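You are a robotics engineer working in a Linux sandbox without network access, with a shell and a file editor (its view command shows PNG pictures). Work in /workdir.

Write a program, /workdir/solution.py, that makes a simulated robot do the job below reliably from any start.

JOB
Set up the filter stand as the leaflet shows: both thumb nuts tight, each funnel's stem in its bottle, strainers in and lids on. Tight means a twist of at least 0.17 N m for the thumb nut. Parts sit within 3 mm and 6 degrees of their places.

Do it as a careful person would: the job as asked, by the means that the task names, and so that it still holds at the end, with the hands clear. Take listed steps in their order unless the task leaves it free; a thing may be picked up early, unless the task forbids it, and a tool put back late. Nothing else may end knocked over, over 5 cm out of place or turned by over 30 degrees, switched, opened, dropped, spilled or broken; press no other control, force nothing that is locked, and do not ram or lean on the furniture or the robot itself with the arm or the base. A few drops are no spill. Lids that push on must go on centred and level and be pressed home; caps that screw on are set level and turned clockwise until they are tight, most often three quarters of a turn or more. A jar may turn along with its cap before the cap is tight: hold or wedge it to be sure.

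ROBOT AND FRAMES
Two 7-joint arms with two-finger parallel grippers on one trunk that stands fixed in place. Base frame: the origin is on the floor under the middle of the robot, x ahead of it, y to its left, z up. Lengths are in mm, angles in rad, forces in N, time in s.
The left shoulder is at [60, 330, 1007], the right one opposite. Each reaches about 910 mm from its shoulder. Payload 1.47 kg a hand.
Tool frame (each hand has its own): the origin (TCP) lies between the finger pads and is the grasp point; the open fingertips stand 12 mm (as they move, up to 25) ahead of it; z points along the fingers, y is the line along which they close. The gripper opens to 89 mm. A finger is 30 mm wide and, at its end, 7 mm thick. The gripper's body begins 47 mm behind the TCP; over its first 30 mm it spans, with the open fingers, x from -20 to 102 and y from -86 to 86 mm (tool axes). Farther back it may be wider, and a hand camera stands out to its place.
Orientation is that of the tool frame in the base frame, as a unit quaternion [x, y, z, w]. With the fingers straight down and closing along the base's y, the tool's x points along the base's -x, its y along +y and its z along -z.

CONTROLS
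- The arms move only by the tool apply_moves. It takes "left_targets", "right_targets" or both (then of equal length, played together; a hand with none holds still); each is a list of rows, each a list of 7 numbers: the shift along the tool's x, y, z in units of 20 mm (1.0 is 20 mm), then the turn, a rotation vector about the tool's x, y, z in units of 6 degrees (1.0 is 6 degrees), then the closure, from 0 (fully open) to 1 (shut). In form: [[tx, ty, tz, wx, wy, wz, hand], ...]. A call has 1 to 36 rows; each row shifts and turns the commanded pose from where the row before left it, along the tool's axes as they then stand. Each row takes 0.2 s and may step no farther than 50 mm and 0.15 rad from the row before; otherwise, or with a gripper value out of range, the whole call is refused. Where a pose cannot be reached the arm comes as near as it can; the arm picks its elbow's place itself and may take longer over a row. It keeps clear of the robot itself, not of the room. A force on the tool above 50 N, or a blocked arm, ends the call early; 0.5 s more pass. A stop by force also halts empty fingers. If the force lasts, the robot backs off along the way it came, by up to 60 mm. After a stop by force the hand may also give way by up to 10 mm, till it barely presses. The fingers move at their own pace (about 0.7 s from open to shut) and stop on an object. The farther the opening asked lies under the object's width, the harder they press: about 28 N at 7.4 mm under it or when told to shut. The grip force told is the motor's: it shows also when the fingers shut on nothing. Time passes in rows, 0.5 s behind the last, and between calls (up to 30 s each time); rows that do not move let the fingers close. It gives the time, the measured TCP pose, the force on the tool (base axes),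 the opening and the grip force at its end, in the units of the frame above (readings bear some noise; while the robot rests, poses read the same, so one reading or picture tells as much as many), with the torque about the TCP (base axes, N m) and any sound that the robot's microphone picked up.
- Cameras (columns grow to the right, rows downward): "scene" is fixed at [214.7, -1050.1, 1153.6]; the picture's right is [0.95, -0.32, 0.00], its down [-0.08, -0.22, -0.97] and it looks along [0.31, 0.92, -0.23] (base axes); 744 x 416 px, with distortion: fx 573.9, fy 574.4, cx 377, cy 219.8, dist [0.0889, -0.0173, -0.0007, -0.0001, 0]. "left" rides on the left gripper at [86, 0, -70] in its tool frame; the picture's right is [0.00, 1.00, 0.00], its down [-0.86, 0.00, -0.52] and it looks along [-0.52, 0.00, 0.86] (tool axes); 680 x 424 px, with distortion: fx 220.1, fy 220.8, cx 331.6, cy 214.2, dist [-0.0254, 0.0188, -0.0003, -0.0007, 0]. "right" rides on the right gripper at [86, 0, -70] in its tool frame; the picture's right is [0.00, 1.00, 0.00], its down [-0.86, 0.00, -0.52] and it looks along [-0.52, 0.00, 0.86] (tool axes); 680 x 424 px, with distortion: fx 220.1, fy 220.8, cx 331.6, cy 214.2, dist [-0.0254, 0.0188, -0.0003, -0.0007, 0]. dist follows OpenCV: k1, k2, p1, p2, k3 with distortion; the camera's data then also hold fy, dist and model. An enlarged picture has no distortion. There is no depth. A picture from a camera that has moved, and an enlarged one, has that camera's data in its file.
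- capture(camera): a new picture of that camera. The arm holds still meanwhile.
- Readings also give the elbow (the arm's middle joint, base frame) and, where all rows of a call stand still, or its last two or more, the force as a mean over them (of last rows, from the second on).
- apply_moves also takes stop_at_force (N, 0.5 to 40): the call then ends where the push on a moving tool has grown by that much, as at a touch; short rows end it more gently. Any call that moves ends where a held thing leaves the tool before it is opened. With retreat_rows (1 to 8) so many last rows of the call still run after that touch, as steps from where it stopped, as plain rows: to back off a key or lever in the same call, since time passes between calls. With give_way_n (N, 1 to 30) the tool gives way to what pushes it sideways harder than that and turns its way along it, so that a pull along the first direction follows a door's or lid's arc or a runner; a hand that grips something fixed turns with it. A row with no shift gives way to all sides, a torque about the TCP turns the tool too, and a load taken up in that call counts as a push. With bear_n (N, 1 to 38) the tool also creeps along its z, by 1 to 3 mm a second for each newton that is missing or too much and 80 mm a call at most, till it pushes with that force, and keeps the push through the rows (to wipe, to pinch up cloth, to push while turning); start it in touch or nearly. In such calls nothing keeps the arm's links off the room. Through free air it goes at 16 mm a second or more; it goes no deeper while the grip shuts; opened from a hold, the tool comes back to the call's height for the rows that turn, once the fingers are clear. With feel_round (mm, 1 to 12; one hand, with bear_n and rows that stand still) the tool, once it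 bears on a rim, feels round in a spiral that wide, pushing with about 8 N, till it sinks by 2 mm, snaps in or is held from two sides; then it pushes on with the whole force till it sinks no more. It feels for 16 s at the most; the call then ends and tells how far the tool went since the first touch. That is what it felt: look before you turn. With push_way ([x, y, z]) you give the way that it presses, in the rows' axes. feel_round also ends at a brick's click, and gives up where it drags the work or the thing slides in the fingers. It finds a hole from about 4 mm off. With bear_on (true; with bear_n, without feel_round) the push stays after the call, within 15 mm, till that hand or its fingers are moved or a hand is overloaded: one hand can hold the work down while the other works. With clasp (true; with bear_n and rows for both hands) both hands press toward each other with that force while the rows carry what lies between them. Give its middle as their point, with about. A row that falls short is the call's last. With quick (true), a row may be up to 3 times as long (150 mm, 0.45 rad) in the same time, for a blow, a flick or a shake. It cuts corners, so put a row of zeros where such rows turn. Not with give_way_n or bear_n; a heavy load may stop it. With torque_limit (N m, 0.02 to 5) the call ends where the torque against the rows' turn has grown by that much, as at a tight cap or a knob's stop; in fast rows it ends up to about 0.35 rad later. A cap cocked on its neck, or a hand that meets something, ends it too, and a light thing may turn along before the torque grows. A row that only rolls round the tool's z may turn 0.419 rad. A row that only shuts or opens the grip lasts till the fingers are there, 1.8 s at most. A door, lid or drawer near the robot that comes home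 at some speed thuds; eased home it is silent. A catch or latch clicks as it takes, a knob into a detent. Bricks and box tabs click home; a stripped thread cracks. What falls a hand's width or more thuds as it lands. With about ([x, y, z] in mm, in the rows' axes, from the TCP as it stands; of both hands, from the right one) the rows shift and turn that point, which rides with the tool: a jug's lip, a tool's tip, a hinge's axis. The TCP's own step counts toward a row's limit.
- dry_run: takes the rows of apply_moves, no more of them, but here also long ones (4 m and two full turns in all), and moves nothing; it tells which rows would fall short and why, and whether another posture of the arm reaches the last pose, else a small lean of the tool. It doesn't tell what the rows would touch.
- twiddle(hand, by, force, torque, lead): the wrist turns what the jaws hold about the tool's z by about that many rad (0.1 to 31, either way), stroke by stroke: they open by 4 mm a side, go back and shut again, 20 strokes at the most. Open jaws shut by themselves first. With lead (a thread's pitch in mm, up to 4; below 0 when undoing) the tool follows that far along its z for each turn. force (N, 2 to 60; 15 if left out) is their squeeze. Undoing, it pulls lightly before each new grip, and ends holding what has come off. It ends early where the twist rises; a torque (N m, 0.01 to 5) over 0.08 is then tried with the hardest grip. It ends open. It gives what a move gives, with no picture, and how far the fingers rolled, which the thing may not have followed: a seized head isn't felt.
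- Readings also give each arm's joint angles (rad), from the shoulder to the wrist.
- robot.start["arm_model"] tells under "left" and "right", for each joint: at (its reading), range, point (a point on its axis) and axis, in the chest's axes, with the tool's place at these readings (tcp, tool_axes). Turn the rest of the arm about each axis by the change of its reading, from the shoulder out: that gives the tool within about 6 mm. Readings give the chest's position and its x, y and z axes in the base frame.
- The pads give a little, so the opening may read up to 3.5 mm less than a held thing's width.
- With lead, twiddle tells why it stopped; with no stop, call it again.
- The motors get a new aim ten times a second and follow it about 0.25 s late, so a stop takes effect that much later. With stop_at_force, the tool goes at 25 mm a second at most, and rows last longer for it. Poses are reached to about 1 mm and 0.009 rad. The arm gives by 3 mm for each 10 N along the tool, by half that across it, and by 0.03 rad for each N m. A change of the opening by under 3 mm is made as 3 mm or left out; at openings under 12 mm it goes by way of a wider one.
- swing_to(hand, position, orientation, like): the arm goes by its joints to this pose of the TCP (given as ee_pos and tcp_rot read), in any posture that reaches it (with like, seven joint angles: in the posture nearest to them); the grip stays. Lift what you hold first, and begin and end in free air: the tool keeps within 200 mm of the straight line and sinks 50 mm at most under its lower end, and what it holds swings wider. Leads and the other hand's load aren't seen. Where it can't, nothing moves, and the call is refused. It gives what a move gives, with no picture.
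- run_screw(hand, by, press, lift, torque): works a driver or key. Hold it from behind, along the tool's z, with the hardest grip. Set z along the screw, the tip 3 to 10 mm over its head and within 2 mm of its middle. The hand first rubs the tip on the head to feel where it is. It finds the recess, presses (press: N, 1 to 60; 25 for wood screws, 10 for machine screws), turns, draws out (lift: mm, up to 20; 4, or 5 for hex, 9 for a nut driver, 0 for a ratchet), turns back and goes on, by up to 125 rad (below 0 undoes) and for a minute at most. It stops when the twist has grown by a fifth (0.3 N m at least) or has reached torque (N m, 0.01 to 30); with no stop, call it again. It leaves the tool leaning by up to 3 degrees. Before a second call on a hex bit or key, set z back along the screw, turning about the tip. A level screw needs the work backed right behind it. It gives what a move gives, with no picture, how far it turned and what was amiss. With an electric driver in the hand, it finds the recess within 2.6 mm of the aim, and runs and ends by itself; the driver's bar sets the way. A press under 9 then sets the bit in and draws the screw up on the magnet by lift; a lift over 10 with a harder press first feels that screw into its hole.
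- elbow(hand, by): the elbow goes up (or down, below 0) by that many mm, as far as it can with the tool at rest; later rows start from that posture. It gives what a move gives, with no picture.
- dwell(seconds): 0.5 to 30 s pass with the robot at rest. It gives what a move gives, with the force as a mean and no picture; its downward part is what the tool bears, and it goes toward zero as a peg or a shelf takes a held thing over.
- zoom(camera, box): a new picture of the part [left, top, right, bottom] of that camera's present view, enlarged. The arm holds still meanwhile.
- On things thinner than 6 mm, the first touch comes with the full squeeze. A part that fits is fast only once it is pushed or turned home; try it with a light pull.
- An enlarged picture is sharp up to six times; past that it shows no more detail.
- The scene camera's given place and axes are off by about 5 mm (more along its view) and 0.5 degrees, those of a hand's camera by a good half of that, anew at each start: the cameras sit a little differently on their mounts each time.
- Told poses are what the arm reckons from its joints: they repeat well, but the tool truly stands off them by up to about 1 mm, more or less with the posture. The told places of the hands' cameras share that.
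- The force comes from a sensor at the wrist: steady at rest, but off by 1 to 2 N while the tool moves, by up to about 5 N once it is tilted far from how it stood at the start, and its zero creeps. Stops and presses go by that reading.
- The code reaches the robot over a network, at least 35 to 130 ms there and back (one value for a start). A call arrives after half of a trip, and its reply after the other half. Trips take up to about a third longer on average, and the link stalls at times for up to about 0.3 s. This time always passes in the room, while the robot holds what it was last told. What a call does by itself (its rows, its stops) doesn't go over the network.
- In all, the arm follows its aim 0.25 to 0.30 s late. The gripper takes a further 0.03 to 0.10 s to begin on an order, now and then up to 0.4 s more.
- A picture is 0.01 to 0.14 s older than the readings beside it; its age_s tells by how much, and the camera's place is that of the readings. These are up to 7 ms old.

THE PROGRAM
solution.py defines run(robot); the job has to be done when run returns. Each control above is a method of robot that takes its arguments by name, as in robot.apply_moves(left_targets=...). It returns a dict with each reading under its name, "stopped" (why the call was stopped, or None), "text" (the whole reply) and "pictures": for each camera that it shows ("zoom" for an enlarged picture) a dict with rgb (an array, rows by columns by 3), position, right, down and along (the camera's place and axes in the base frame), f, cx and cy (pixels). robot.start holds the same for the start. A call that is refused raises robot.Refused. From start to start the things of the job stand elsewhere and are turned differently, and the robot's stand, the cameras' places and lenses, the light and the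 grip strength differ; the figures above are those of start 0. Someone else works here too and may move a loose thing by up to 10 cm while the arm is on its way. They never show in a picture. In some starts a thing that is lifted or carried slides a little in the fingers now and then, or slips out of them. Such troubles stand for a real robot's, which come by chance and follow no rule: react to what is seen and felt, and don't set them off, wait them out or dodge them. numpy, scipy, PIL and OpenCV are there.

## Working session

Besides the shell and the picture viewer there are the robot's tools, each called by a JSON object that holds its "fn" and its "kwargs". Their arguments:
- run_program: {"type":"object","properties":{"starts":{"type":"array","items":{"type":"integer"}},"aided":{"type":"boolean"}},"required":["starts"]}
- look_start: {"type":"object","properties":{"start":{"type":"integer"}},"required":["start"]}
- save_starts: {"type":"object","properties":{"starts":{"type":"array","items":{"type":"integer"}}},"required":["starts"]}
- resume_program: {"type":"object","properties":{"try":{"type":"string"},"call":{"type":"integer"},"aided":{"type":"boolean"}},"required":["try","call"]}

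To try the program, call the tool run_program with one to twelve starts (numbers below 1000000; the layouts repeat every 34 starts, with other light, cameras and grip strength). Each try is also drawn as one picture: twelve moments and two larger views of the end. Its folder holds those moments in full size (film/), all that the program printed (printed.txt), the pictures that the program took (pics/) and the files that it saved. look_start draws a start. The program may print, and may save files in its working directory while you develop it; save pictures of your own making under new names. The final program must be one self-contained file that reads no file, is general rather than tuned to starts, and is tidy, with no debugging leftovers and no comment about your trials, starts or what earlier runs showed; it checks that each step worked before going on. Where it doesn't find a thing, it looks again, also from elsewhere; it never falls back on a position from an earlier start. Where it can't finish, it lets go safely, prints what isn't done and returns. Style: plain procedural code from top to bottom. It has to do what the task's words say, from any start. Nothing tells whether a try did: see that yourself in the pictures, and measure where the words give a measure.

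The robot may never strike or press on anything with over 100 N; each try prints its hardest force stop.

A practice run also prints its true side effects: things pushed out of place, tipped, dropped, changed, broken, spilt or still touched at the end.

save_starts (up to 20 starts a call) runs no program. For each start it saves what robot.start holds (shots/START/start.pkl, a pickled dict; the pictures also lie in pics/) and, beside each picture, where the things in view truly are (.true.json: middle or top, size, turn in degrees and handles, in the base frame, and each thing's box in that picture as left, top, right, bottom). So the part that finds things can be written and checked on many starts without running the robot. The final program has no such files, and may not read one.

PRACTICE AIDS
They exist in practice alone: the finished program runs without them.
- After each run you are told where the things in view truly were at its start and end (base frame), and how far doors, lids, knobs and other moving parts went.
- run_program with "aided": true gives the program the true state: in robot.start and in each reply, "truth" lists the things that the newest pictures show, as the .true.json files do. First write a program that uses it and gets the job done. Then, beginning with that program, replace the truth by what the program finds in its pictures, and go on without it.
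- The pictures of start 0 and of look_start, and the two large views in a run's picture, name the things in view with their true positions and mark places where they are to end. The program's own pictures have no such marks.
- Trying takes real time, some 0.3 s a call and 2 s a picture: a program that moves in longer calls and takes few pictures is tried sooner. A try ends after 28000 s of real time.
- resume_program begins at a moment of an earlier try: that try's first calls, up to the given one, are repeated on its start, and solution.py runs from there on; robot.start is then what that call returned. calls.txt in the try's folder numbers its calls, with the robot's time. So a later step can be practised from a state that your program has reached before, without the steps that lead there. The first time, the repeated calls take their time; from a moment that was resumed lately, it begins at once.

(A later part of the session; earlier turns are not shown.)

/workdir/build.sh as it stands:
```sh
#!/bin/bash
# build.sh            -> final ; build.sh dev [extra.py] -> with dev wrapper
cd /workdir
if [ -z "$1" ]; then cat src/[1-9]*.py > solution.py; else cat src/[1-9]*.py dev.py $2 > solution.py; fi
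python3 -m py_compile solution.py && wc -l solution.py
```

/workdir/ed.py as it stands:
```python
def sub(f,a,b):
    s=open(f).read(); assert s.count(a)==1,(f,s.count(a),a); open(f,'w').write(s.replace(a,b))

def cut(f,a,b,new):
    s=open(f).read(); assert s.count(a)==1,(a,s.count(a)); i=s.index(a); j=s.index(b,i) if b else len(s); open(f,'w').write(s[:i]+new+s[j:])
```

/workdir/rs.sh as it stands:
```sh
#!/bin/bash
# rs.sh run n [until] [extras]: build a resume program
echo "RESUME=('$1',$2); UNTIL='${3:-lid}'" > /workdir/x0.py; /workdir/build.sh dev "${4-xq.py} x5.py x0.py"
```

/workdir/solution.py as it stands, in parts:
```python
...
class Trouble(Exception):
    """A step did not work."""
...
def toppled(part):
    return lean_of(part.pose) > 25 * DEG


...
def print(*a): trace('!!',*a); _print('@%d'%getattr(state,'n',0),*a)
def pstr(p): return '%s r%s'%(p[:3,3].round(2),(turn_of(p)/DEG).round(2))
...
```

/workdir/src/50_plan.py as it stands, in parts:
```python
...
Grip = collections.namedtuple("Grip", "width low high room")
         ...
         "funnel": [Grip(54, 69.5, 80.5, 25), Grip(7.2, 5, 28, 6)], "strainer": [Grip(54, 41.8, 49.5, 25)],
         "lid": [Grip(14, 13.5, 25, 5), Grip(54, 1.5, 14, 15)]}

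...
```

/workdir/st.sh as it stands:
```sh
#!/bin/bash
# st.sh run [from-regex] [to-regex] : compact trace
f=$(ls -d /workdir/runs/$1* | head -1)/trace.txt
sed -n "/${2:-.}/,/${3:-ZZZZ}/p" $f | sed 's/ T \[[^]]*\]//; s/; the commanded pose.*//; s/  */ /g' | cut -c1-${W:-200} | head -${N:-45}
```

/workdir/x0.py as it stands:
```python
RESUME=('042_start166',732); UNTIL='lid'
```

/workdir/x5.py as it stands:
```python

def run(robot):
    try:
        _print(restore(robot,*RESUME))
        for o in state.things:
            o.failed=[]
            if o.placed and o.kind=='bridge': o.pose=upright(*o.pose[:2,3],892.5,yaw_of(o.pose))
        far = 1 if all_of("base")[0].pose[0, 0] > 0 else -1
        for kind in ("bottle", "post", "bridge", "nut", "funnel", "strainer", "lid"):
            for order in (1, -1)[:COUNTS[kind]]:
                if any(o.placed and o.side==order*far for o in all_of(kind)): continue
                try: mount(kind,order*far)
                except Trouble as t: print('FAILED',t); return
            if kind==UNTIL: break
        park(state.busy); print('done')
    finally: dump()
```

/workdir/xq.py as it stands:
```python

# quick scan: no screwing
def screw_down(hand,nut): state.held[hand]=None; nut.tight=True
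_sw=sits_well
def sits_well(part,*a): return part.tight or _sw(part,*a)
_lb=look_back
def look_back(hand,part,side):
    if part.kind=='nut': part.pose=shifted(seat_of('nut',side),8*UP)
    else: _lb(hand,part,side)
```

```bash
cd /workdir; cat dev.py
```

```text
# ======== development wrapper
import pickle as _pk, time as _tm, os as _os, sys as _sys, copy as _cp, traceback as _tb
LOG=[]; VERBOSE=[True]; EXTRA={'survey':[]}; SHORT=[]
np.set_printoptions(suppress=True,linewidth=250,precision=2)
_out=open('trace.txt','w'); _print=print
def trace(*a): _print(*a,file=_out,flush=True)
def print(*a): trace('!!',*a); _print('@%d'%getattr(state,'n',0),*a)
def pstr(p): return '%s r%s'%(p[:3,3].round(2),(turn_of(p)/DEG).round(2))
_call=call
def call(control,**k):
    try: r=_call(control,**k)
    except Trouble as t: print('REFUSED',t,np.round(k.get('like',0),2),joints_of(k.get('hand',state.busy))); raise
    state.n=getattr(state,'n',0)+1
    ex=[l for l in r['text'].split('\n') if not l.startswith(('left_','right_','time','chest','left joints','right joints','stops so','hardest'))]
    if control not in('zoom','capture'):
        h=k.get('hand') or ('left' if 'left_targets' in k else 'right' if 'right_targets' in k else state.busy or 'right')
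        fn=[f.name for f in _tb.extract_stack()[:-1] if f.name not in('drive','glide','slide','<listcomp>')][-1]
        trace('   #%d %.0fs %s %s'%(state.n,r['time'],fn,h[0]),len(k.get(h+'_targets',[])),r[h+'_ee_pos'],'F',r[h+'_force'],'T',r[h+'_torque'],'w',r[h+'_gripper_width'],r[h+'_gripper_force'],'Ey',int(r[h+'_elbow'][1]),'J',np.round(r[h+'_joint angles'],1),ex or '')
    return r
_make_view=make_view
def make_view(*a,**k):
    v=_make_view(*a,**k); v.n=getattr(state,'n',0); return v
def small(v):
    if not hasattr(v,'copy'):
        v.copy=SimpleNamespace(**{**vars(v),'tint':None,'rgb':cv2.imencode('.jpg',v.rgb,[1,95,cv2.IMWRITE_JPEG_SAMPLING_FACTOR,cv2.IMWRITE_JPEG_SAMPLING_FACTOR_444])[1].ravel()})
    v.copy.pose=v.pose; return v.copy
_T0=_tm.time()
_fit=fit
def fit(kind,pose,views,freedom,others=(),pivot=None,spacing=2.0):
    r=_fit(kind,pose,views,freedom,others,pivot,spacing)
    if not views or QUIET[0]: return r
    LOG.append(dict(kind=kind,start=pose,views=[small(v) for v in views],freedom=np.array(freedom),others=[SimpleNamespace(kind=o.kind,pose=o.pose.copy()) for o in others],k=dict(pivot=pivot,spacing=spacing),result=r))
    fn=[f.name for f in _tb.extract_stack()[:-1] if f.name not in('refit','best_fit','<listcomp>')][-1]
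    trace('  fit%d @%d'%(len(LOG)-1,views[-1].n),fn,kind,pstr(r[0]),'d',(r[0]-pose)[:3,3].round(1),'s %.2f w %.2f'%r[1:])
    return r
_look_down=look_down
def look_down(*a,**k):
    v=_look_down(*a,**k); EXTRA['survey']+=[small(x) for x in v]; return v
_choose=plan_move
def plan_move(part,goal):
    t=_tm.time(); r=_choose(part,goal); trace(' grip',r[0][0],'w %d tilt %.0f along %d'%(r[0][1].width,r[0][2]/DEG,r[0][3]),'head %.0f %.0f'%(heading_of(r[1])/DEG,heading_of(r[2])/DEG),'from',pstr(part.pose),'rest',None if r[3] is None else pstr(r[3]),'%.1fs'%(_tm.time()-t)); return r
_search=search_for
def search_for(part,*a):
    trace('== search @%d'%state.n,part.kind,pstr(part.pose)); checkpoint(('search',part.kind)); r=_search(part,*a); r and print('found',part.kind,middle_of(part.kind,part.pose).round(),'lean %.0f'%(lean_of(part.pose)/DEG)); return r
_match=best_match
def best_match(kind,spot,guesses,views,known):
    QUIET[0]=True; t=_tm.time(); r=_match(kind,spot,guesses,views,known); QUIET[0]=False
    LOG.append(dict(kind=kind,start=r[1],views=[small(v) for v in views],spot=spot,guesses=guesses,others=[SimpleNamespace(kind=o.kind,pose=o.pose.copy()) for o in known],result=(r[1] if r[1] is not None else np.eye(4),r[0],0)))
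    trace('  match%d @%d'%(len(LOG)-1,state.n),kind,spot.round(),'s %.2f'%r[0],r[1] is not None and (middle_of(kind,r[1]).round(),round(lean_of(r[1])/DEG)),'%.0fs'%(_tm.time()-t)); return r
QUIET=[False]
_lih=look_in_hand
def look_in_hand(hand,part):
    a=part.in_hand; _lih(hand,part); D=part.in_hand@inverse(a); trace(' inhand',(carry(D,(0,0,12))-(0,0,12)).round(2),(turn_of(D)/DEG).round(2))
_insert=insert
def insert(hand,part,side,place):
    _insert(hand,part,side,place); trace(' depth',(part.pose-seat_of(part.kind,side))[:3,3].round(2))
_look_back=look_back
def look_back(hand,part,side):
    _look_back(hand,part,side)
    if part.kind in STACKED: trace(' offcentre',part.kind,-off_centre(part,side).round(2),'%.1f'%norm(off_centre(part,side)))
def checkpoint(tag):
    d={k:v for k,v in vars(state).items() if k not in('robot','reading','lens')}
    d['lens']={h:SimpleNamespace(**{**vars(v),'rgb':v.rgb.shape}) for h,v in state.lens.items()}
    if 'old_edges' in d: CK['maps']=(d.pop('old_edges').astype(np.float16),d.pop('bare'))
    cp={id(o):SimpleNamespace(**{**vars(o),'failed':[],'grip':tuple(getattr(o,'grip',()) or ())}) for o in state.things}
    d['things']=list(cp.values()); d['held']={h:o and cp[id(o)] for h,o in state.held.items()}
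    CK[state.n]=_pk.dumps((tag,d))
CK={}
def restore(robot,run,n):
    import glob
    ck=_pk.load(open(glob.glob('/workdir/runs/%s*/ck.pkl'%run)[0],'rb')); tag,d=_pk.loads(ck[n])
    if 'maps' in ck: state.old_edges,state.bare=ck['maps'][0].astype(np.float32),ck['maps'][1]
    state.bridge_rest=np.zeros(CELLS[::-1],np.uint8); vars(state).update(d); state.robot=robot; state.reading=robot.start
    for v in state.lens.values(): v.rgb=np.zeros(v.rgb,np.uint8)
    for o in state.things: vars(o).update({**vars(thing(o.kind,o.pose)),**vars(o)}); o.placed|=o.kind=='base'; o.grip=Grip(*o.grip) if len(getattr(o,'grip',()))==4 else GRIPS.get(o.kind,[None])[0]
    return tag
_mount=mount
def mount(kind,side):
    trace('=====',kind,side,'@%d'%state.n,'real %.0f cpu %.0f rss %d'%(_tm.time()-_T0,_tm.process_time(),__import__('resource').getrusage(0).ru_maxrss/1000)); checkpoint(('mount',kind,side)); _mount(kind,side)
_screw=screw_down
def screw_down(hand,nut,*a):
    trace('== screw @%d'%state.n); checkpoint(('screw',hand,*a)); FS.clear(); n=state.n; _screw(hand,nut,*a)
    trace(' screwed: calls',state.n-n,'tilt %.0f'%(np.arccos(-tool_of(hand)[2,2])/DEG),'firm (at call, peak, force)',FS)
FS=[]; _fs=firm_stroke
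def firm_stroke(hand,*a):
    n=state.n; r=_fs(hand,*a); FS.append((n,round(float(r),2))); return r
def dump():
    _pk.dump((LOG,EXTRA),open('log.pkl','wb')); _pk.dump(CK,open('ck.pkl','wb'))
NAMES={'filter stand base':'base','funnel bridge':'bridge','square post':'post','catch bottle':'bottle','plastic funnel':'funnel','cone strainer':'strainer','strainer lid':'lid','thumb nut':'nut','funnel rack':'rack'}
def true_things(tr):
    return [thing(NAMES[t['name']],upright(t['centre'][0],t['centre'][1],t['foot_top_z'][0],t['yaw']*DEG)) for t in tr if t['name'] in NAMES]
_run=run
def run(robot):
    try: _run(robot)
    finally: dump()
```

```bash
cd /workdir; N=200 W=170 ./st.sh 044_start166 | grep -v '^ #' | head -60; cat runs/044_start166/printed.txt; tail -3 runs/044_start166/calls.txt | cut -c1-200; ./rs.sh 044_start166 778 lid
```

```text
===== lid 1 @732 real 1559 cpu 1 rss 94
== search @732 lid [498.74 125.48 765.2 ] r[ -6.17 137.78 2.34]
 match0 @740 lid [508. 126.] s 0.46 (array([508., 127., 754.]), 137) 1s
 match1 @740 lid [508. 127.] s 0.45 (array([508., 127., 754.]), 137) 1s
!! found lid [508. 127. 754.] lean 137
 grip right w 54 tilt -136 along 0 head -178 -0 from [499.14 126.85 763.68] r[ -4.1 136.81 -2.77] rest [ 448.81 -120. 764.56] r[-168.32 0. 63.77] 14.3s
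 fit2 @746 seen_loose lid [498.96 128.17 763.68] r[ -4.5 136.79 -2.62] d [-0.2 1.3 0. ] s 0.61 w 0.44
 fit3 @746 seen_loose lid [499.06 128.17 763.89] r[ -4.31 138.81 -2.31] d [-0.1 1.3 0.2] s 0.63 w 0.48
 fit4 @749 seen_loose lid [499.12 128.28 763.68] r[ -5.25 136.76 -2.32] d [0.2 0.1 0. ] s 0.44 w 0.33
 fit5 @749 seen_loose lid [498.64 128.27 763.9 ] r[ -4.68 135.65 -2.11] d [-0.3 0.1 0.2] s 0.50 w 0.38
!! With a lid: the lid is out of the fingers.
== search @754 lid [496.13 110.97 885.6 ] r[ 9.02 136.84 -7.93]
 match6 @762 lid [505. 109.] s 0.00 False 1s
 fit7 @764 find lid [570.27 158.46 740. ] r[0. 0. 0.] d [ 1.8 -4. 0. ] s 0.19 w 0.16
 fit8 @767 find lid [ 900.18 -165.53 740. ] r[0. 0. 0.] d [ 1.7 -1. 0. ] s 0.12 w 0.07
 fit9 @767 find lid [ 897.1 -218.41 740. ] r[0. 0. 0.] d [-1.4 0.1 0. ] s 0.14 w 0.10
 fit10 @767 find lid [ 878.73 -226.21 740. ] r[0. 0. 0.] d [-1.8 -0.2 0. ] s 0.20 w 0.15
 fit11 @767 find lid [ 897.27 -193.18 740. ] r[0. 0. 0.] d [-1.2 -3.2 0. ] s 0.08 w 0.06
 match12 @772 lid [494. 82.] s 0.00 False 1s
 match13 @778 lid [558. 158.] s 0.36 (array([570., 161., 755.]), 138) 1s
 match14 @778 lid [570. 161.] s 0.38 (array([570., 160., 754.]), 137) 1s
!! found lid [570. 160. 754.] lean 137
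!! With a lid: no grip reaches the lid and its place.
== search @778 lid [564.04 166.92 763.73] r[ 56.05 127.37 -22.47]
 match15 @786 lid [570. 160.] s 0.38 (array([570., 160., 755.]), 137) 1s
 match16 @786 lid [570. 160.] s 0.38 (array([570., 160., 755.]), 137) 1s
!! found lid [570. 160. 755.] lean 137
!! With a lid: no grip reaches the lid and its place.
== search @786 lid [563.52 167. 764.95] r[ 56.01 127.2 -22.75]
 match17 @794 lid [570. 160.] s 0.38 (array([570., 160., 756.]), 137) 1s
 match18 @794 lid [570. 160.] s 0.38 (array([570., 160., 756.]), 137) 1s
!! found lid [570. 160. 756.] lean 137
!! With a lid: no grip reaches the lid and its place.
== search @794 lid [563.45 167.04 765.54] r[ 56.08 127.01 -22.97]
 match19 @802 lid [570. 160.] s 0.38 (array([570., 160., 755.]), 137) 1s
 match20 @802 lid [570. 160.] s 0.38 (array([570., 160., 755.]), 137) 1s
!! found lid [570. 160. 755.] lean 137
!! With a lid: no grip reaches the lid and its place.
== search @802 lid [563.72 167.09 764.52] r[ 56.17 127.2 -22.68]
 match21 @810 lid [570. 160.] s 0.37 (array([570., 160., 756.]), 136) 1s
 match22 @810 lid [570. 160.] s 0.37 (array([570., 160., 756.]), 136) 1s
!! found lid [570. 160. 756.] lean 136
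!! With a lid: no grip reaches the lid and its place.
== search @810 lid [563.56 167.01 765.5 ] r[ 56.26 126.8 -23.19]
 match23 @818 lid [570. 160.] s 0.38 (array([570., 160., 754.]), 137) 1s
 match24 @818 lid [570. 160.] s 0.37 (array([570., 160., 754.]), 137) 1s
!! found lid [570. 160. 754.] lean 137
!! With a lid: no grip reaches the lid and its place.
== search @818 lid [563.62 167.05 764.08] r[ 56.17 127.25 -22.36]
 match25 @826 lid [570. 160.] s 0.37 (array([570., 160., 755.]), 137) 1s
 match26 @826 lid [570. 160.] s 0.37 (array([570., 160., 755.]), 137) 1s
!! found lid [570. 160. 755.] lean 137
!! With a lid: no grip reaches the lid and its place.
== search @826 lid [563.6 166.88 764.62] r[ 56.2 127.14 -22.59]
 match27 @834 lid [570. 160.] s 0.38 (array([570., 160., 755.]), 137) 1s
 match28 @834 lid [570. 160.] s 0.38 (array([570., 160., 755.]), 137) 1s
!! found lid [570. 160. 755.] lean 137
!! With a lid: no grip reaches the lid and its place.
== search @834 lid [563.6 166.99 764.29] r[ 56.09 127.11 -22.39]
 match29 @842 lid [570. 160.] s 0.37 (array([570., 160., 755.]), 137) 1s
('search', 'lid')
@740 found lid [508. 127. 754.] lean 137
@752 With a lid: the lid is out of the fingers.
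@778 found lid [570. 160. 754.] lean 137
@778 With a lid: no grip reaches the lid and its place.
@786 found lid [570. 160. 755.] lean 137
@786 With a lid: no grip reaches the lid and its place.
@794 found lid [570. 160. 756.] lean 137
@794 With a lid: no grip reaches the lid and its place.
@802 found lid [570. 160. 755.] lean 137
@802 With a lid: no grip reaches the lid and its place.
@810 found lid [570. 160. 756.] lean 136
@810 With a lid: no grip reaches the lid and its place.
@818 found lid [570. 160. 754.] lean 137
@818 With a lid: no grip reaches the lid and its place.
@826 found lid [570. 160. 755.] lean 137
@826 With a lid: no grip reaches the lid and its place.
@834 found lid [570. 160. 755.] lean 137
@834 With a lid: no grip reaches the lid and its place.
@842 found lid [570. 160. 755.] lean 137
@842 With a lid: no grip reaches the lid and its place.
@850 found lid [570. 160. 754.] lean 137
@850 With a lid: no grip reaches the lid and its place.
@858 found lid [570. 160. 754.] lean 137
@858 With a lid: no grip reaches the lid and its place.
@858 FAILED a lid could not be put in its place
856 1439.3 s swing_to
857 1440.3 s apply_moves
858 1440.4 s zoom
1891 solution.py
```

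{"fn": "resume_program", "kwargs": {"try": "044_start166", "call": 778}}

```text
start 166: the program ran to its end; ended at 1344 s after 18 calls; force stops 0; side effects: strainer lid on the floor; picture: runs/045_start166/film.png
truly, at the start (base frame, mm): filter stand base middle [630.0, 8.0, 752.0], turned -87.0 degrees; funnel bridge middle [493.0, 62.0, 755.0], turned -75.0 degrees; square post middle [751.0, -202.0, 831.0], turned -127.0 degrees; catch bottle middle [565.0, -300.0, 786.0], turned -55.0 degrees; plastic funnel middle [675.0, 420.0, 781.0], turned 170.0 degrees; cone strainer middle [631.0, 292.0, 803.0], turned -89.0 degrees; strainer lid middle [535.0, 259.0, 754.0], turned 27.0 degrees; square post middle [715.0, -250.0, 831.0], turned -127.0 degrees; catch bottle middle [590.0, -180.0, 786.0], turned 164.0 degrees; plastic funnel middle [764.0, 104.0, 781.0], turned -159.0 degrees; cone strainer middle [875.0, 232.0, 765.0], turned 68.0 degrees; strainer lid middle [445.0, 261.0, 754.0], turned 136.0 degrees; thumb nut middle [714.0, -174.0, 772.0], turned -127.0 degrees; thumb nut middle [677.0, -222.0, 772.0], turned -127.0 degrees; tube connector middle [507.0, -441.0, 746.0], turned 180.0 degrees; tube connector middle [470.0, -463.0, 746.0], turned 180.0 degrees
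truly, at the end (base frame, mm): filter stand base middle [630.0, 8.0, 752.0], turned -87.0 degrees; funnel bridge middle [629.0, 8.0, 899.0], turned -87.0 degrees; square post middle [634.0, -79.0, 831.0], turned -177.0 degrees; catch bottle middle [628.0, 45.0, 804.0], turned 57.0 degrees; plastic funnel middle [628.0, 45.0, 878.0], turned -124.0 degrees; cone strainer middle [632.0, -27.0, 904.0], turned -147.0 degrees; strainer lid middle [631.0, -27.0, 938.0], turned 20.0 degrees; square post middle [625.0, 96.0, 831.0], turned -90.0 degrees; catch bottle middle [632.0, -27.0, 804.0], turned -173.0 degrees; plastic funnel middle [631.0, -26.0, 878.0], turned 152.0 degrees; cone strainer middle [627.0, 44.0, 904.0], turned 34.0 degrees; thumb nut middle [634.0, -79.0, 911.0], turned -84.0 degrees; thumb nut middle [625.0, 96.0, 911.0], turned -86.0 degrees; funnel rack middle [672.0, 252.0, 779.0], turned -89.0 degrees; bridge rest middle [492.0, 16.0, 745.0], turned -93.0 degrees
('search', 'lid')
@779 With a lid: the left hand did not get there.
@780 With a lid: the left hand did not get there.
@781 With a lid: the left hand did not get there.
@782 With a lid: the left hand did not get there.
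@783 With a lid: the left hand did not get there.
@784 With a lid: the left hand did not get there.
@785 With a lid: the left hand did not get there.
@786 With a lid: the left hand did not get there.
@787 With a lid: the left hand did not get there.
@788 With a lid: the left hand did not get there.
@789 With a lid: the left hand did not get there.
@790 With a lid: the left hand did not get there.
@791 With a lid: the left hand did not get there.
@792 With a lid: the left hand did not get there.
@793 With a lid: the left hand did not get there.
@794 With a lid: the left hand did not get there.
@795 With a lid: the left hand did not get there.
@796 With a lid: the left hand did not get there.
@796 FAILED a lid could not be put in its place
```

```bash
cd /workdir; N=12 W=260 ./st.sh 045_start166; head -3 runs/045_start166/calls.txt; sed -n 730,790p runs/045_start166/calls.txt | cut -c1-100 | tr '\n' ';'; echo; N=60 W=200 ./st.sh 044_start166 | grep '^ #' | sed -n 1,60p | cut -c1-150 | tail -22
```

```text
===== lid 1 @778 real 69 cpu 0 rss 91
== search @778 lid [564.04 166.92 763.73] r[ 56.05 127.37 -22.47]
 #779 1329s travel l 2 [542.2, 232.9, 1240.7] F [-0.6, 1.6, -0.4] w 88.3 0.1 Ey 292 J [-0.2 -0.5 0.3 2.1 0.3 0.8 -0. ] 
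!! With a lid: the left hand did not get there.
== search @779 lid [564.04 166.92 763.73] r[ 56.05 127.37 -22.47]
 #780 1330s travel l 9 [530.0, 196.8, 1196.0] F [-0.2, 1.7, 0.3] w 88.3 0.0 Ey 289 J [-0.2 -0.5 0.4 2.1 0.3 0.8 -0. ] ['left hand out of reach, approached as far as the arm can: row 3 (row 3: the arm would meet the other arm; short by 30.0 mm and 0.052 rad)']
!! With a lid: the left hand did not get there.
== search @780 lid [564.04 166.92 763.73] r[ 56.05 127.37 -22.47]
 #781 1331s travel l 7 [530.2, 197.0, 1196.2] F [0.0, 1.5, 0.1] w 88.3 0.0 Ey 290 J [-0.2 -0.5 0.4 2.1 0.3 0.8 -0. ] ['left hand out of reach, approached as far as the arm can: row 1 (row 1: the arm would meet the other arm; short by 30.0 mm and 0.052 rad)']
!! With a lid: the left hand did not get there.
== search @781 lid [564.04 166.92 763.73] r[ 56.05 127.37 -22.47]
 #782 1332s travel l 7 [530.2, 197.0, 1196.2] F [-0.3, 1.6, 0.4] w 88.3 0.1 Ey 290 J [-0.2 -0.5 0.4 2.1 0.3 0.8 -0. ] ['left hand out of reach, approached as far as the arm can: row 1 (row 1: the arm would meet the other arm; short by 30.0 mm and 0.052 rad)']
1 1.0 s apply_moves
2 2.6 s swing_to
3 4.3 s swing_to
730 1241.4 s apply_moves;731 1242.6 s apply_moves;732 1244.5 s apply_moves;733 1250.5 s apply_moves;734 1251.6 s apply_moves;735 1253.2 s swing_to;736 1254.9 s swing_to;737 1255.9 s apply_moves;738 1256.0 s zoom;739 1257.9 s apply_moves;740 1258.0 s zoom;741 1275.6 s apply_moves;742 1277.0 s swing_to;743 1278.5 s swing_to;744 1279.5 s apply_moves;745 1285.4 s apply_moves;746 1285.5 s zoom;747 1286.7 s apply_moves;748 1289.0 s apply_moves;749 1289.0 s zoom;750 1291.0 s apply_moves;751 1292.3 s apply_moves;752 1299.4 s apply_moves;753 1301.0 s apply_moves;754 1302.8 s apply_moves;755 1306.5 s apply_moves;756 1307.5 s apply_moves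;757 1309.1 s swing_to;758 1309.2 s swing_to;759 1310.3 s apply_moves;760 1310.4 s zoom;761 1312.0 s apply_moves;762 1312.1 s zoom;763 1314.9 s apply_moves;764 1315.0 s zoom;765 1315.1 s zoom;766 1317.5 s apply_moves;767 1317.6 s zoom;768 1317.8 s zoom;769 1320.7 s apply_moves;770 1320.8 s zoom;771 1322.7 s apply_moves;772 1322.8 s zoom;773 1325.5 s apply_moves;774 1325.6 s zoom;775 1326.7 s apply_moves;776 1326.8 s swing_to;777 1327.8 s apply_moves;778 1327.9 s zoom;779 1329.0 s apply_moves;780 1330.3 s apply_moves;781 1331.1 s apply_moves;782 1332.0 s apply_moves;783 1332.9 s apply_moves;784 1333.7 s apply_moves;785 1334.6 s apply_moves;786 1335.4 s apply_moves;787 1336.3 s apply_moves;788 1337.2 s apply_moves;789 1338.0 s apply_moves;790 1338.9 s apply_moves;
 #751 1292s move_on r 3 [494.5, 128.4, 793.7] F [0.5, 0.4, -0.8] w 52.8 16.0 Ey -184 J [ 0.5 0.8 0.4 1.4 -0.4 1. -2.2] 
 #752 1294s travel r 32 [491.7, 112.4, 898.0] F [0.7, 0.0, 0.1] w 46.1 0.0 Ey -206 J [ 0.5 0.6 0.4 1.4 -0.3 1.2 -2. ] ['heard: thud', 'stopped in row 
 #753 1295s set_opening r 2 [492.1, 112.2, 898.2] F [0.9, -0.2, -0.5] w 51.8 0.1 Ey -205 J [ 0.5 0.6 0.4 1.4 -0.3 1.2 -2. ] 
 #754 1297s free_hand r 6 [491.6, 116.0, 957.6] F [0.7, -0.1, -0.3] w 51.8 0.1 Ey -204 J [ 0.5 0.6 0.4 1.2 -0.3 1.4 -2. ] 
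 #755 1302s travel r 23 [420.3, -470.9, 1100.5] F [0.5, -0.1, -0.7] w 51.8 0.1 Ey -326 J [-0.2 -0.3 -0.1 2. -0. 1.5 -0.3] 
 #756 1303s travel l 2 [479.7, 300.3, 1399.9] F [-0.1, 1.8, -0.3] w 88.3 0.0 Ey 162 J [-0.9 -0.9 0.4 2. 0.9 0.8 -0.6] 
 #757 1305s swing l 0 [499.7, 193.6, 1234.6] F [-0.3, 1.8, 0.0] w 88.3 0.0 Ey 277 J [-0.2 -0.6 0.4 2.2 0.4 0.8 -0.1] 
 #758 1307s swing l 0 [425.4, 40.0, 1060.6] F [-0.4, 1.6, -0.1] w 88.3 0.2 Ey 334 J [ 0.3 -0.4 0.4 2.3 -0. 0.7 0.4] 
 #759 1309s travel l 2 [425.0, 38.1, 1059.4] F [0.4, 1.3, 0.0] w 88.3 0.0 Ey 333 J [ 0.3 -0.4 0.4 2.3 -0. 0.7 0.4] 
 #761 1311s travel l 6 [424.6, 178.7, 1059.6] F [-0.3, 1.1, -0.2] w 88.3 0.0 Ey 359 J [ 0.3 -0.7 0.1 2.5 -0. 0.8 0.2] 
 #763 1314s travel l 4 [419.0, 99.8, 1059.4] F [0.0, 1.1, 0.3] w 88.3 0.1 Ey 349 J [ 0.3 -0.5 0.3 2.4 -0. 0.8 0.3] 
 #766 1317s travel l 9 [629.6, 120.3, 1059.5] F [-0.1, 1.1, -0.2] w 88.3 0.0 Ey 306 J [ 0.2 0.1 0.2 1.8 -0.2 0.7 0.3] 
 #769 1320s travel l 9 [420.1, 11.6, 1060.1] F [-0.4, 1.5, -0.3] w 88.3 0.0 Ey 330 J [ 0.4 -0.3 0.4 2.3 -0.1 0.7 0.4] 
 #771 1322s travel l 6 [419.9, 151.4, 1060.0] F [-0.2, 1.4, -0.2] w 88.3 0.1 Ey 360 J [ 0.3 -0.6 0.2 2.5 -0. 0.8 0.3] 
 #773 1325s travel l 4 [477.8, 87.7, 1059.6] F [-0.6, 1.7, 0.1] w 88.3 0.0 Ey 330 J [ 0.3 -0.3 0.3 2.3 -0.1 0.7 0.3] 
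 #775 1326s travel l 2 [477.8, 87.8, 1059.8] F [-0.4, 1.4, -0.2] w 88.3 0.1 Ey 330 J [ 0.3 -0.3 0.3 2.3 -0.1 0.7 0.3] 
 #776 1327s swing l 0 [477.5, 227.9, 1060.4] F [-0.3, 1.3, 0.4] w 88.3 0.0 Ey 267 J [-0.3 -0.6 0.5 2.4 0.4 0.8 -0.1] 
 #777 1328s travel l 2 [477.8, 228.1, 1059.5] F [-0.5, 1.3, -0.1] w 88.3 0.1 Ey 267 J [-0.3 -0.6 0.5 2.4 0.4 0.8 -0.1] 
 #779 1333s travel l 2 [477.7, 228.0, 1059.5] F [-0.1, 1.5, -0.5] w 88.3 0.0 Ey 267 J [-0.3 -0.6 0.5 2.4 0.4 0.8 -0.1] 
 #780 1334s swing l 0 [490.1, 89.6, 1059.4] F [-0.2, 1.3, 0.0] w 88.3 0.0 Ey 324 J [ 0.2 -0.3 0.3 2.2 -0.1 0.7 0.3] 
 #781 1335s travel l 2 [490.7, 90.6, 1060.8] F [-0.7, 1.2, -0.1] w 88.3 0.2 Ey 324 J [ 0.2 -0.3 0.3 2.2 -0.1 0.7 0.3] 
 #783 1336s travel l 2 [490.6, 90.6, 1060.7] F [-0.4, 1.3, 0.0] w 88.3 0.1 Ey 324 J [ 0.2 -0.3 0.3 2.2 -0.1 0.7 0.3] 
```

View /workdir/runs/045_start166/film.png

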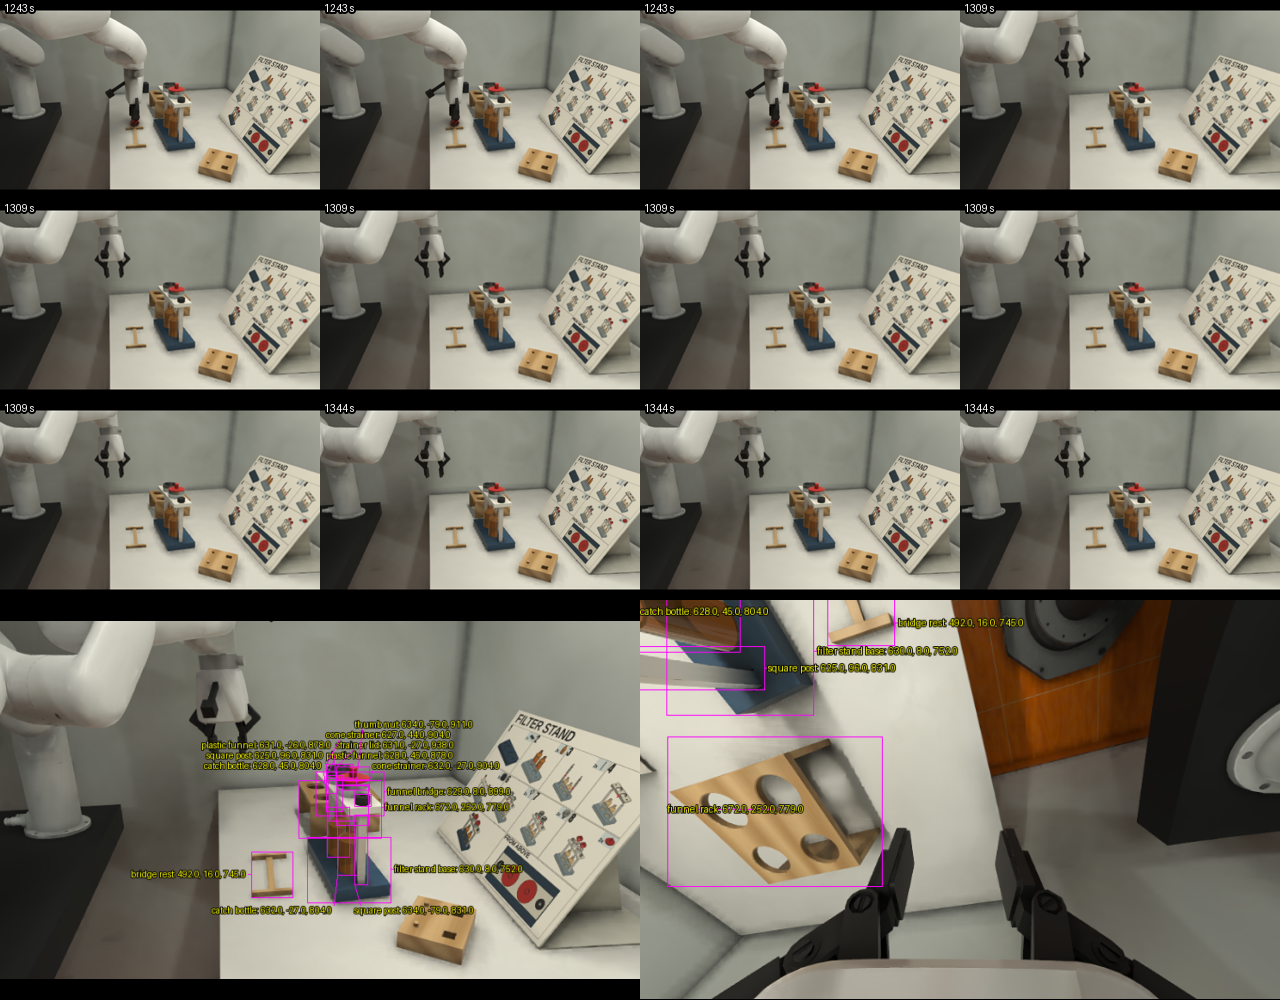

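```bash
cd /workdir; python3 - <<'E'
from ed import *
sub('src/50_plan.py','Grip(54, 1.5, 14, 15)','Grip(54, 1.5, 22, 15)')
E
./rs.sh 042_start166 732 lid
```

```text
1891 solution.py
```

{"fn": "resume_program", "kwargs": {"try": "042_start166", "call": 732}}

```text
start 166: the program ran to its end; ended at 1420 s after 93 calls; force stops 0; side effects: none; picture: runs/046_start166/film.png
truly, at the start (base frame, mm): filter stand base middle [630.0, 8.0, 752.0], turned -87.0 degrees; funnel bridge middle [493.0, 62.0, 755.0], turned -75.0 degrees; square post middle [751.0, -202.0, 831.0], turned -127.0 degrees; catch bottle middle [565.0, -300.0, 786.0], turned -55.0 degrees; plastic funnel middle [675.0, 420.0, 781.0], turned 170.0 degrees; cone strainer middle [631.0, 292.0, 803.0], turned -89.0 degrees; strainer lid middle [535.0, 259.0, 754.0], turned 27.0 degrees; square post middle [715.0, -250.0, 831.0], turned -127.0 degrees; catch bottle middle [590.0, -180.0, 786.0], turned 164.0 degrees; plastic funnel middle [764.0, 104.0, 781.0], turned -159.0 degrees; cone strainer middle [875.0, 232.0, 765.0], turned 68.0 degrees; strainer lid middle [445.0, 261.0, 754.0], turned 136.0 degrees; thumb nut middle [714.0, -174.0, 772.0], turned -127.0 degrees; thumb nut middle [677.0, -222.0, 772.0], turned -127.0 degrees; tube connector middle [507.0, -441.0, 746.0], turned 180.0 degrees; tube connector middle [470.0, -463.0, 746.0], turned 180.0 degrees
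truly, at the end (base frame, mm): filter stand base middle [630.0, 8.0, 752.0], turned -87.0 degrees; funnel bridge middle [629.0, 8.0, 899.0], turned -87.0 degrees; square post middle [634.0, -79.0, 831.0], turned -177.0 degrees; catch bottle middle [628.0, 45.0, 804.0], turned 57.0 degrees; plastic funnel middle [628.0, 44.0, 878.0], turned -124.0 degrees; cone strainer middle [632.0, -27.0, 904.0], turned -147.0 degrees; strainer lid middle [631.0, -27.0, 938.0], turned 20.0 degrees; square post middle [625.0, 96.0, 831.0], turned -90.0 degrees; catch bottle middle [632.0, -27.0, 804.0], turned -173.0 degrees; plastic funnel middle [631.0, -26.0, 878.0], turned 152.0 degrees; cone strainer middle [627.0, 44.0, 904.0], turned 34.0 degrees; strainer lid middle [627.0, 43.0, 938.0], turned 33.0 degrees; thumb nut middle [634.0, -79.0, 911.0], turned -84.0 degrees; thumb nut middle [625.0, 96.0, 911.0], turned -86.0 degrees; tube connector middle [470.0, -463.0, 746.0], turned 180.0 degrees; tube connector middle [507.0, -441.0, 746.0], turned 180.0 degrees
('search', 'lid')
@740 found lid [508. 127. 754.] lean 137
@761 found lid [ 441. -122.  754.] lean 137
@796 found lid [ 474. -124.  753.] lean 0
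@825 done
```

```bash
cd /workdir; cat x4.py; for r in 021_start24 021_start25 021_start26 021_start27 022_start23 022_start28 022_start29 022_start30; do echo $r $(tail -1 runs/$r/calls.txt) $(tail -2 runs/$r/printed.txt | cut -c1-200); done; grep -l "lean 90\|lean 7[01]\|lean 5[789]" runs/0[34]*/printed.txt | while read f; do echo $f; grep found $f; done
```

```text
# resume from a drop dataset run: search what moved, then do the job (with xq.py: no screwing)
DATA={'021_start24':326,'021_start25':234,'021_start26':229,'021_start27':215,'022_start28':204,'022_start29':157,'022_start30':168,'022_start23':177}
def run(robot):
    try:
        def near(r):
            tag,d=_pk.loads(_pk.load(open('/workdir/runs/%s/ck.pkl'%r,'rb'))[DATA[r]]); return abs(float(open('/workdir/runs/%s/calls.txt'%r).read().strip().split('\n')[-1].split()[1])-robot.start['time'])
        r=min(DATA,key=near); restore(robot,r,DATA[r]); _print('from',r)
        _,EX=_pk.load(open('/workdir/runs/%s/log.pkl'%r,'rb')); B=EX['survey'][:16]
        for a,b in zip(EX['lost'],B): b.pose=b.told@inverse(a.told)@a.pose; b.rgb=cv2.imdecode(b.rgb,1)
        colour,edges=from_above(B,TABLE); before=EX.get('before',EX['dropped'])
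        areas,_=ndimage.label((abs(edges) < 0.3) & (colour != 0).any(axis=2) & (colour.min(axis=2) > -0.6)); state.bare=areas==np.bincount(areas[areas>0]).argmax()
        state.old_edges=np.max([abs(from_above([without(view, before)], TABLE + 10)[1]) for view in B], axis=0)
        T=[(NAMES[t['name']],np.array(t['centre']),t['tilt']) for t in EX['truth'] if t['name'] in NAMES]; del EX,B
        _print([(k,c.astype(int).tolist(),t) for k,c,t in T if t>3])
        for o in state.things: o.failed=[]
        if r.startswith('022') or r=='021_start24':
            for o in state.things: o.lost=o.kind in ENTRY and not any(k==o.kind and t<20 and norm(c[:2]-o.pose[:2,3])<12 for k,c,t in T)
            for o in list(state.things):
                if o.lost:
                    if not search_for(o): o.pose=shifted(o.pose,(0,0,-900)); o.lost=False
        checkpoint(('job',))
        far = 1 if all_of("base")[0].pose[0, 0] > 0 else -1
        for kind in ("bottle", "post", "bridge", "nut", "funnel", "strainer", "lid"):
            for order in (1, -1)[:COUNTS[kind]]:
                try: mount(kind,order*far)
                except Trouble as t: print('FAILED',t); return
        park(state.busy); print('done')
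    finally: dump()
021_start24 326 413.9 s zoom ck 326 forced 0 [('bridge', [478, 130, 755], 8), ('funnel', [551, 549, 757], 71), ('strainer', [728, 362, 765], 180), ('funnel', [705, 511, 756], 70)]
021_start25 234 318.6 s zoom ck 234 forced 0 [('funnel', [751, 36, 756], 70)]
021_start26 229 296.2 s zoom ck 229 forced 0 [('strainer', [565, 335, 755], 58)]
021_start27 215 284.3 s zoom ck 215 forced 0 [('post', [718, -280, 831], 8)]
022_start23 177 265.0 s zoom ck 177 forced 1 [('bridge', [403, -43, 755], 2), ('post', [665, -170, 747], 90), ('bottle', [366, -247, 764], 90), ('funnel', [578, 306, 835], 71), ('strainer', [369, 431, 765], 180), ('funnel', [768, 234, 756], 71),
022_start28 204 269.6 s zoom ck 204 forced 1 [('funnel', [736, 183, 756], 70), ('strainer', [696, 601, 765], 180), ('post', [677, -69, 747], 90), ('bottle', [492, -101, 763], 90), ('funnel', [842, 401, 781], 180), ('strainer', [451, 464, 765], 1
022_start29 157 210.2 s zoom ck 157 forced 1 [('post', [673, -7, 747], 90), ('bottle', [582, -188, 786], 50), ('funnel', [386, 523, 781], 180), ('funnel', [463, 193, 756], 70), ('strainer', [627, 415, 755], 58), ('lid', [493, 269, 755], 138)]
022_start30 168 237.2 s zoom ck 168 forced 1 [('bridge', [493, 62, 755], 2), ('post', [686, -255, 773], 90), ('funnel', [658, 417, 756], 70), ('strainer', [646, 284, 829], 92), ('bottle', [692, -121, 764], 90), ('funnel', [720, 74, 756], 71), ('
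runs/030_start28/printed.txt
@209 found lid [529. 285. 753.] lean 0
@216 found bottle [ 487. -100.  764.] lean 90
@239 found strainer [447. 468. 765.] lean 180
@257 found strainer [450. 453. 766.] lean 0
@264 found funnel [733. 186. 757.] lean 70
@268 found funnel [839. 404. 781.] lean 180
@278 found post [671. -67. 747.] lean 90
@425 found nut [574. -53. 773.] lean 1
@429 found nut [574. -53. 773.] lean 1
@433 found nut [574. -53. 773.] lean 0
@437 found nut [574. -53. 773.] lean 1
@441 found nut [574. -53. 772.] lean 0
@445 found nut [574. -53. 772.] lean 0
@449 found nut [574. -53. 774.] lean 0
@453 found nut [574. -53. 774.] lean 0
@457 found nut [574. -53. 774.] lean 0
runs/031_start28/printed.txt
@485 found strainer [693. 605. 765.] lean 180
@816 found funnel [770.  92. 757.] lean 71
@830 REFUSED swing_to was refused (it found no way there; nothing moved) [0.41 0.66 0.1  1.11 0.45 0.99 0.58] [0.25 0.84 0.21 0.92 0.58 0.93 2.  ]
@880 found strainer [427. 376. 757.] lean 58
@932 found strainer [423. 420. 757.] lean 58
runs/032_start29/printed.txt
@162 found lid [493. 267. 755.] lean 138
@351 A bottle is not found.
@429 found strainer [628. 412. 757.] lean 58
@449 found funnel [463. 192. 757.] lean 70
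@524 found funnel [386. 522. 781.] lean 180
@531 found post [672.  -8. 747.] lean 90
@537 found bottle [ 583. -171.  764.] lean 90
@624 found bottle [ 579. -198.  764.] lean 90
@684 found post [553. -84. 747.] lean 90
@826 found funnel [396. 414. 757.] lean 70
@885 found strainer [632. 408. 755.] lean 58
@901 found strainer [635. 408. 756.] lean 58
@916 found strainer [639. 408. 755.] lean 58
@926 found strainer [639. 407. 755.] lean 58
@941 found strainer [639. 407. 756.] lean 58
@956 found strainer [642. 405. 756.] lean 58
@972 found strainer [646. 405. 756.] lean 58
@982 found strainer [648. 405. 755.] lean 58
@992 found strainer [651. 405. 755.] lean 58
@1007 found strainer [651. 404. 754.] lean 58
@1022 found strainer [653. 404. 755.] lean 58
runs/033_start101/printed.txt
@67 found bottle [ 344. -151.  764.] lean 90
@90 found bottle [ 318. -139.  764.] lean 90
runs/033_start114/printed.txt
@67 found bottle [ 615. -315.  764.] lean 90
@91 found bottle [ 615. -315.  762.] lean 90
@190 found bridge [ 504. -174.  745.] lean 2
@308 found funnel [752. 443. 757.] lean 71
runs/034_start137/printed.txt
@811 found strainer [713.  69. 757.] lean 58
runs/041_start156/printed.txt
@591 found strainer [434. 440. 757.] lean 58
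runs/041_start160/printed.txt
@83 found bottle [ 533. -200.  764.] lean 90
@189 found bottle [ 529. -180.  764.] lean 90
@493 found bridge [464. 122. 754.] lean 7
runs/042_start163/printed.txt
@530 found funnel [685. 449. 757.] lean 71
@561 found funnel [583. -97. 878.] lean 1
runs/042_start164/printed.txt
@66 found bottle [533. -31. 764.] lean 89
@70 found bottle [533. -31. 764.] lean 90
@109 found bottle [533. -31. 763.] lean 90
@113 found bottle [533. -31. 764.] lean 90
@117 found bottle [533. -32. 764.] lean 89
@121 found bottle [533. -31. 764.] lean 90
@125 found bottle [533. -32. 763.] lean 90
@129 found bottle [533. -32. 764.] lean 89
@133 found bottle [533. -31. 764.] lean 90
@137 found bottle [533. -31. 764.] lean 89
@141 found bottle [533. -31. 764.] lean 90
@145 found bottle [533. -32. 764.] lean 89
@149 found bottle [533. -31. 764.] lean 90
@153 found bottle [533. -31. 763.] lean 90
runs/042_start166/printed.txt
@535 found funnel [803. 424. 758.] lean 71
@722 found lid [508. 125. 755.] lean 138
@740 found lid [508. 127. 755.] lean 136
@754 found lid [507. 126. 756.] lean 136
@777 found lid [508. 126. 755.] lean 136
@801 found lid [508. 126. 755.] lean 136
@825 found lid [508. 126. 756.] lean 136
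@839 found lid [508. 126. 754.] lean 137
@853 found lid [508. 125. 756.] lean 136
@877 found lid [507. 126. 754.] lean 137
@901 found lid [506. 127. 755.] lean 136
@929 found lid [507. 127. 755.] lean 136
runs/043_start164/printed.txt
@109 found bottle [533. -31. 764.] lean 90
@129 found bottle [ 566. -237.  763.] lean 90
```

```bash
cd /workdir; cat > x6.py <<'E'

# push test: the first plans for a toppled part fail
_pm=plan_move; FORCED=[0]
def plan_move(part,seat):
    if toppled(part) and FORCED[0]<2:
        FORCED[0]+=1; part.cornered=True; raise Trouble('forced corner')
    return _pm(part,seat)
_pp=plan_push
def plan_push(part):
    r=_pp(part); print('push',r[0],pstr(r[1]),(r[2]-r[1])[:3,3].round()); return r
E
head -3 runs/043_start164/printed.txt; grep -c . runs/043_start164/calls.txt; grep RESUME= runs/043_start164/solution.py; ./rs.sh 042_start164 105 bottle "xq.py x6.py"
```

```text
('search', 'bottle')
@109 found bottle [533. -31. 764.] lean 90
@129 found bottle [ 566. -237.  763.] lean 90
211
RESUME=('042_start164',98); UNTIL='post'
1901 solution.py
```

```bash
cd /workdir; ./rs.sh 042_start164 98 bottle "xq.py x6.py"
```

```text
1901 solution.py
```

{"fn": "resume_program", "kwargs": {"try": "042_start164", "call": 98}}

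```text
start 164: the program ran to its end; ended at 321 s after 107 calls; force stops 0; side effects: none; picture: runs/047_start164/film.png
truly, at the start (base frame, mm): filter stand base middle [613.0, 147.0, 752.0], turned -91.0 degrees; funnel bridge middle [484.0, 88.0, 756.0], turned -90.0 degrees; square post middle [626.0, -60.0, 831.0], turned -98.0 degrees; catch bottle middle [475.0, -163.0, 786.0], turned 34.0 degrees; plastic funnel middle [726.0, 197.0, 781.0], turned -93.0 degrees; cone strainer middle [701.0, 510.0, 765.0], turned 127.0 degrees; strainer lid middle [536.0, 402.0, 754.0], turned 177.0 degrees; square post middle [617.0, -120.0, 831.0], turned -98.0 degrees; catch bottle middle [482.0, -67.0, 786.0], turned 63.0 degrees; plastic funnel middle [786.0, 350.0, 781.0], turned 102.0 degrees; cone strainer middle [543.0, 479.0, 765.0], turned -104.0 degrees; strainer lid middle [504.0, 264.0, 754.0], turned -170.0 degrees; thumb nut middle [579.0, -54.0, 772.0], turned -98.0 degrees; thumb nut middle [571.0, -113.0, 772.0], turned -98.0 degrees; bridge rest middle [484.0, 88.0, 745.0], turned -90.0 degrees; post block middle [600.0, -87.0, 756.0], turned -98.0 degrees
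truly, at the end (base frame, mm): filter stand base middle [613.0, 147.0, 752.0], turned -91.0 degrees; funnel bridge middle [483.0, 90.0, 756.0], turned -91.0 degrees; square post middle [627.0, -61.0, 831.0], turned -99.0 degrees; catch bottle middle [614.0, 183.0, 804.0], turned 38.0 degrees; plastic funnel middle [726.0, 197.0, 781.0], turned -93.0 degrees; cone strainer middle [701.0, 510.0, 765.0], turned 127.0 degrees; strainer lid middle [536.0, 402.0, 754.0], turned 177.0 degrees; square post middle [618.0, -120.0, 831.0], turned -99.0 degrees; catch bottle middle [613.0, 112.0, 804.0], turned -21.0 degrees; plastic funnel middle [786.0, 350.0, 781.0], turned 102.0 degrees; cone strainer middle [543.0, 479.0, 765.0], turned -104.0 degrees; strainer lid middle [504.0, 264.0, 754.0], turned -170.0 degrees; thumb nut middle [581.0, -54.0, 772.0], turned -99.0 degrees; thumb nut middle [571.0, -113.0, 772.0], turned -98.0 degrees; tube connector middle [470.0, -363.0, 746.0], turned 180.0 degrees; tube connector middle [507.0, -341.0, 746.0], turned 180.0 degrees
('search', 'bottle')
@109 found bottle [533. -32. 764.] lean 90
@109 With a bottle: forced corner.
@113 found bottle [533. -32. 764.] lean 90
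@113 push right [576.94  14.74 795.11] r[-177.    -23.3   -12.38] [-35. -35.   0.]
@123 found bottle [514. -54. 763.] lean 89
@123 With a bottle: forced corner.
@127 found bottle [514. -54. 763.] lean 90
@127 push right [560.68  -6.75 793.26] r[166.3   68.88   0.  ] [-35. -35.   0.]
@139 found bottle [483. -80. 763.] lean 90
@147 With a bottle: the bottle is out of the fingers.
@153 found bottle [502. -46. 764.] lean 89
@176 found bottle [ 564. -240.  763.] lean 90
@205 done
```

```bash
cd /workdir; N=60 W=190 ./st.sh 047_start164 'search @113' 'search @149' | grep -v 'match\|travel\|swing' | cut -c1-190; grep ' grip' runs/047_start164/trace.txt
```

```text
 grip right w 48 tilt 88 along 0 head 19 120 from [439.86 -94.6  763.5 ] r[-14.78  88.88  14.79] rest [ 583.   -279.84  764.  ] r[-90.73  52.38  90.73] 3.8s
 grip right w 48 tilt 88 along 0 head 28 -90 from [461.   -66.52 763.5 ] r[-21.02  87.4   21.31] rest [ 560. -194.  764.] r[ 69.28  69.28 -69.28] 2.7s
 grip right w 48 tilt 48 along 0 head -91 59 from [ 564.15 -193.87  763.5 ] r[ 69.55  68.89 -69.77] rest None 1.3s
```

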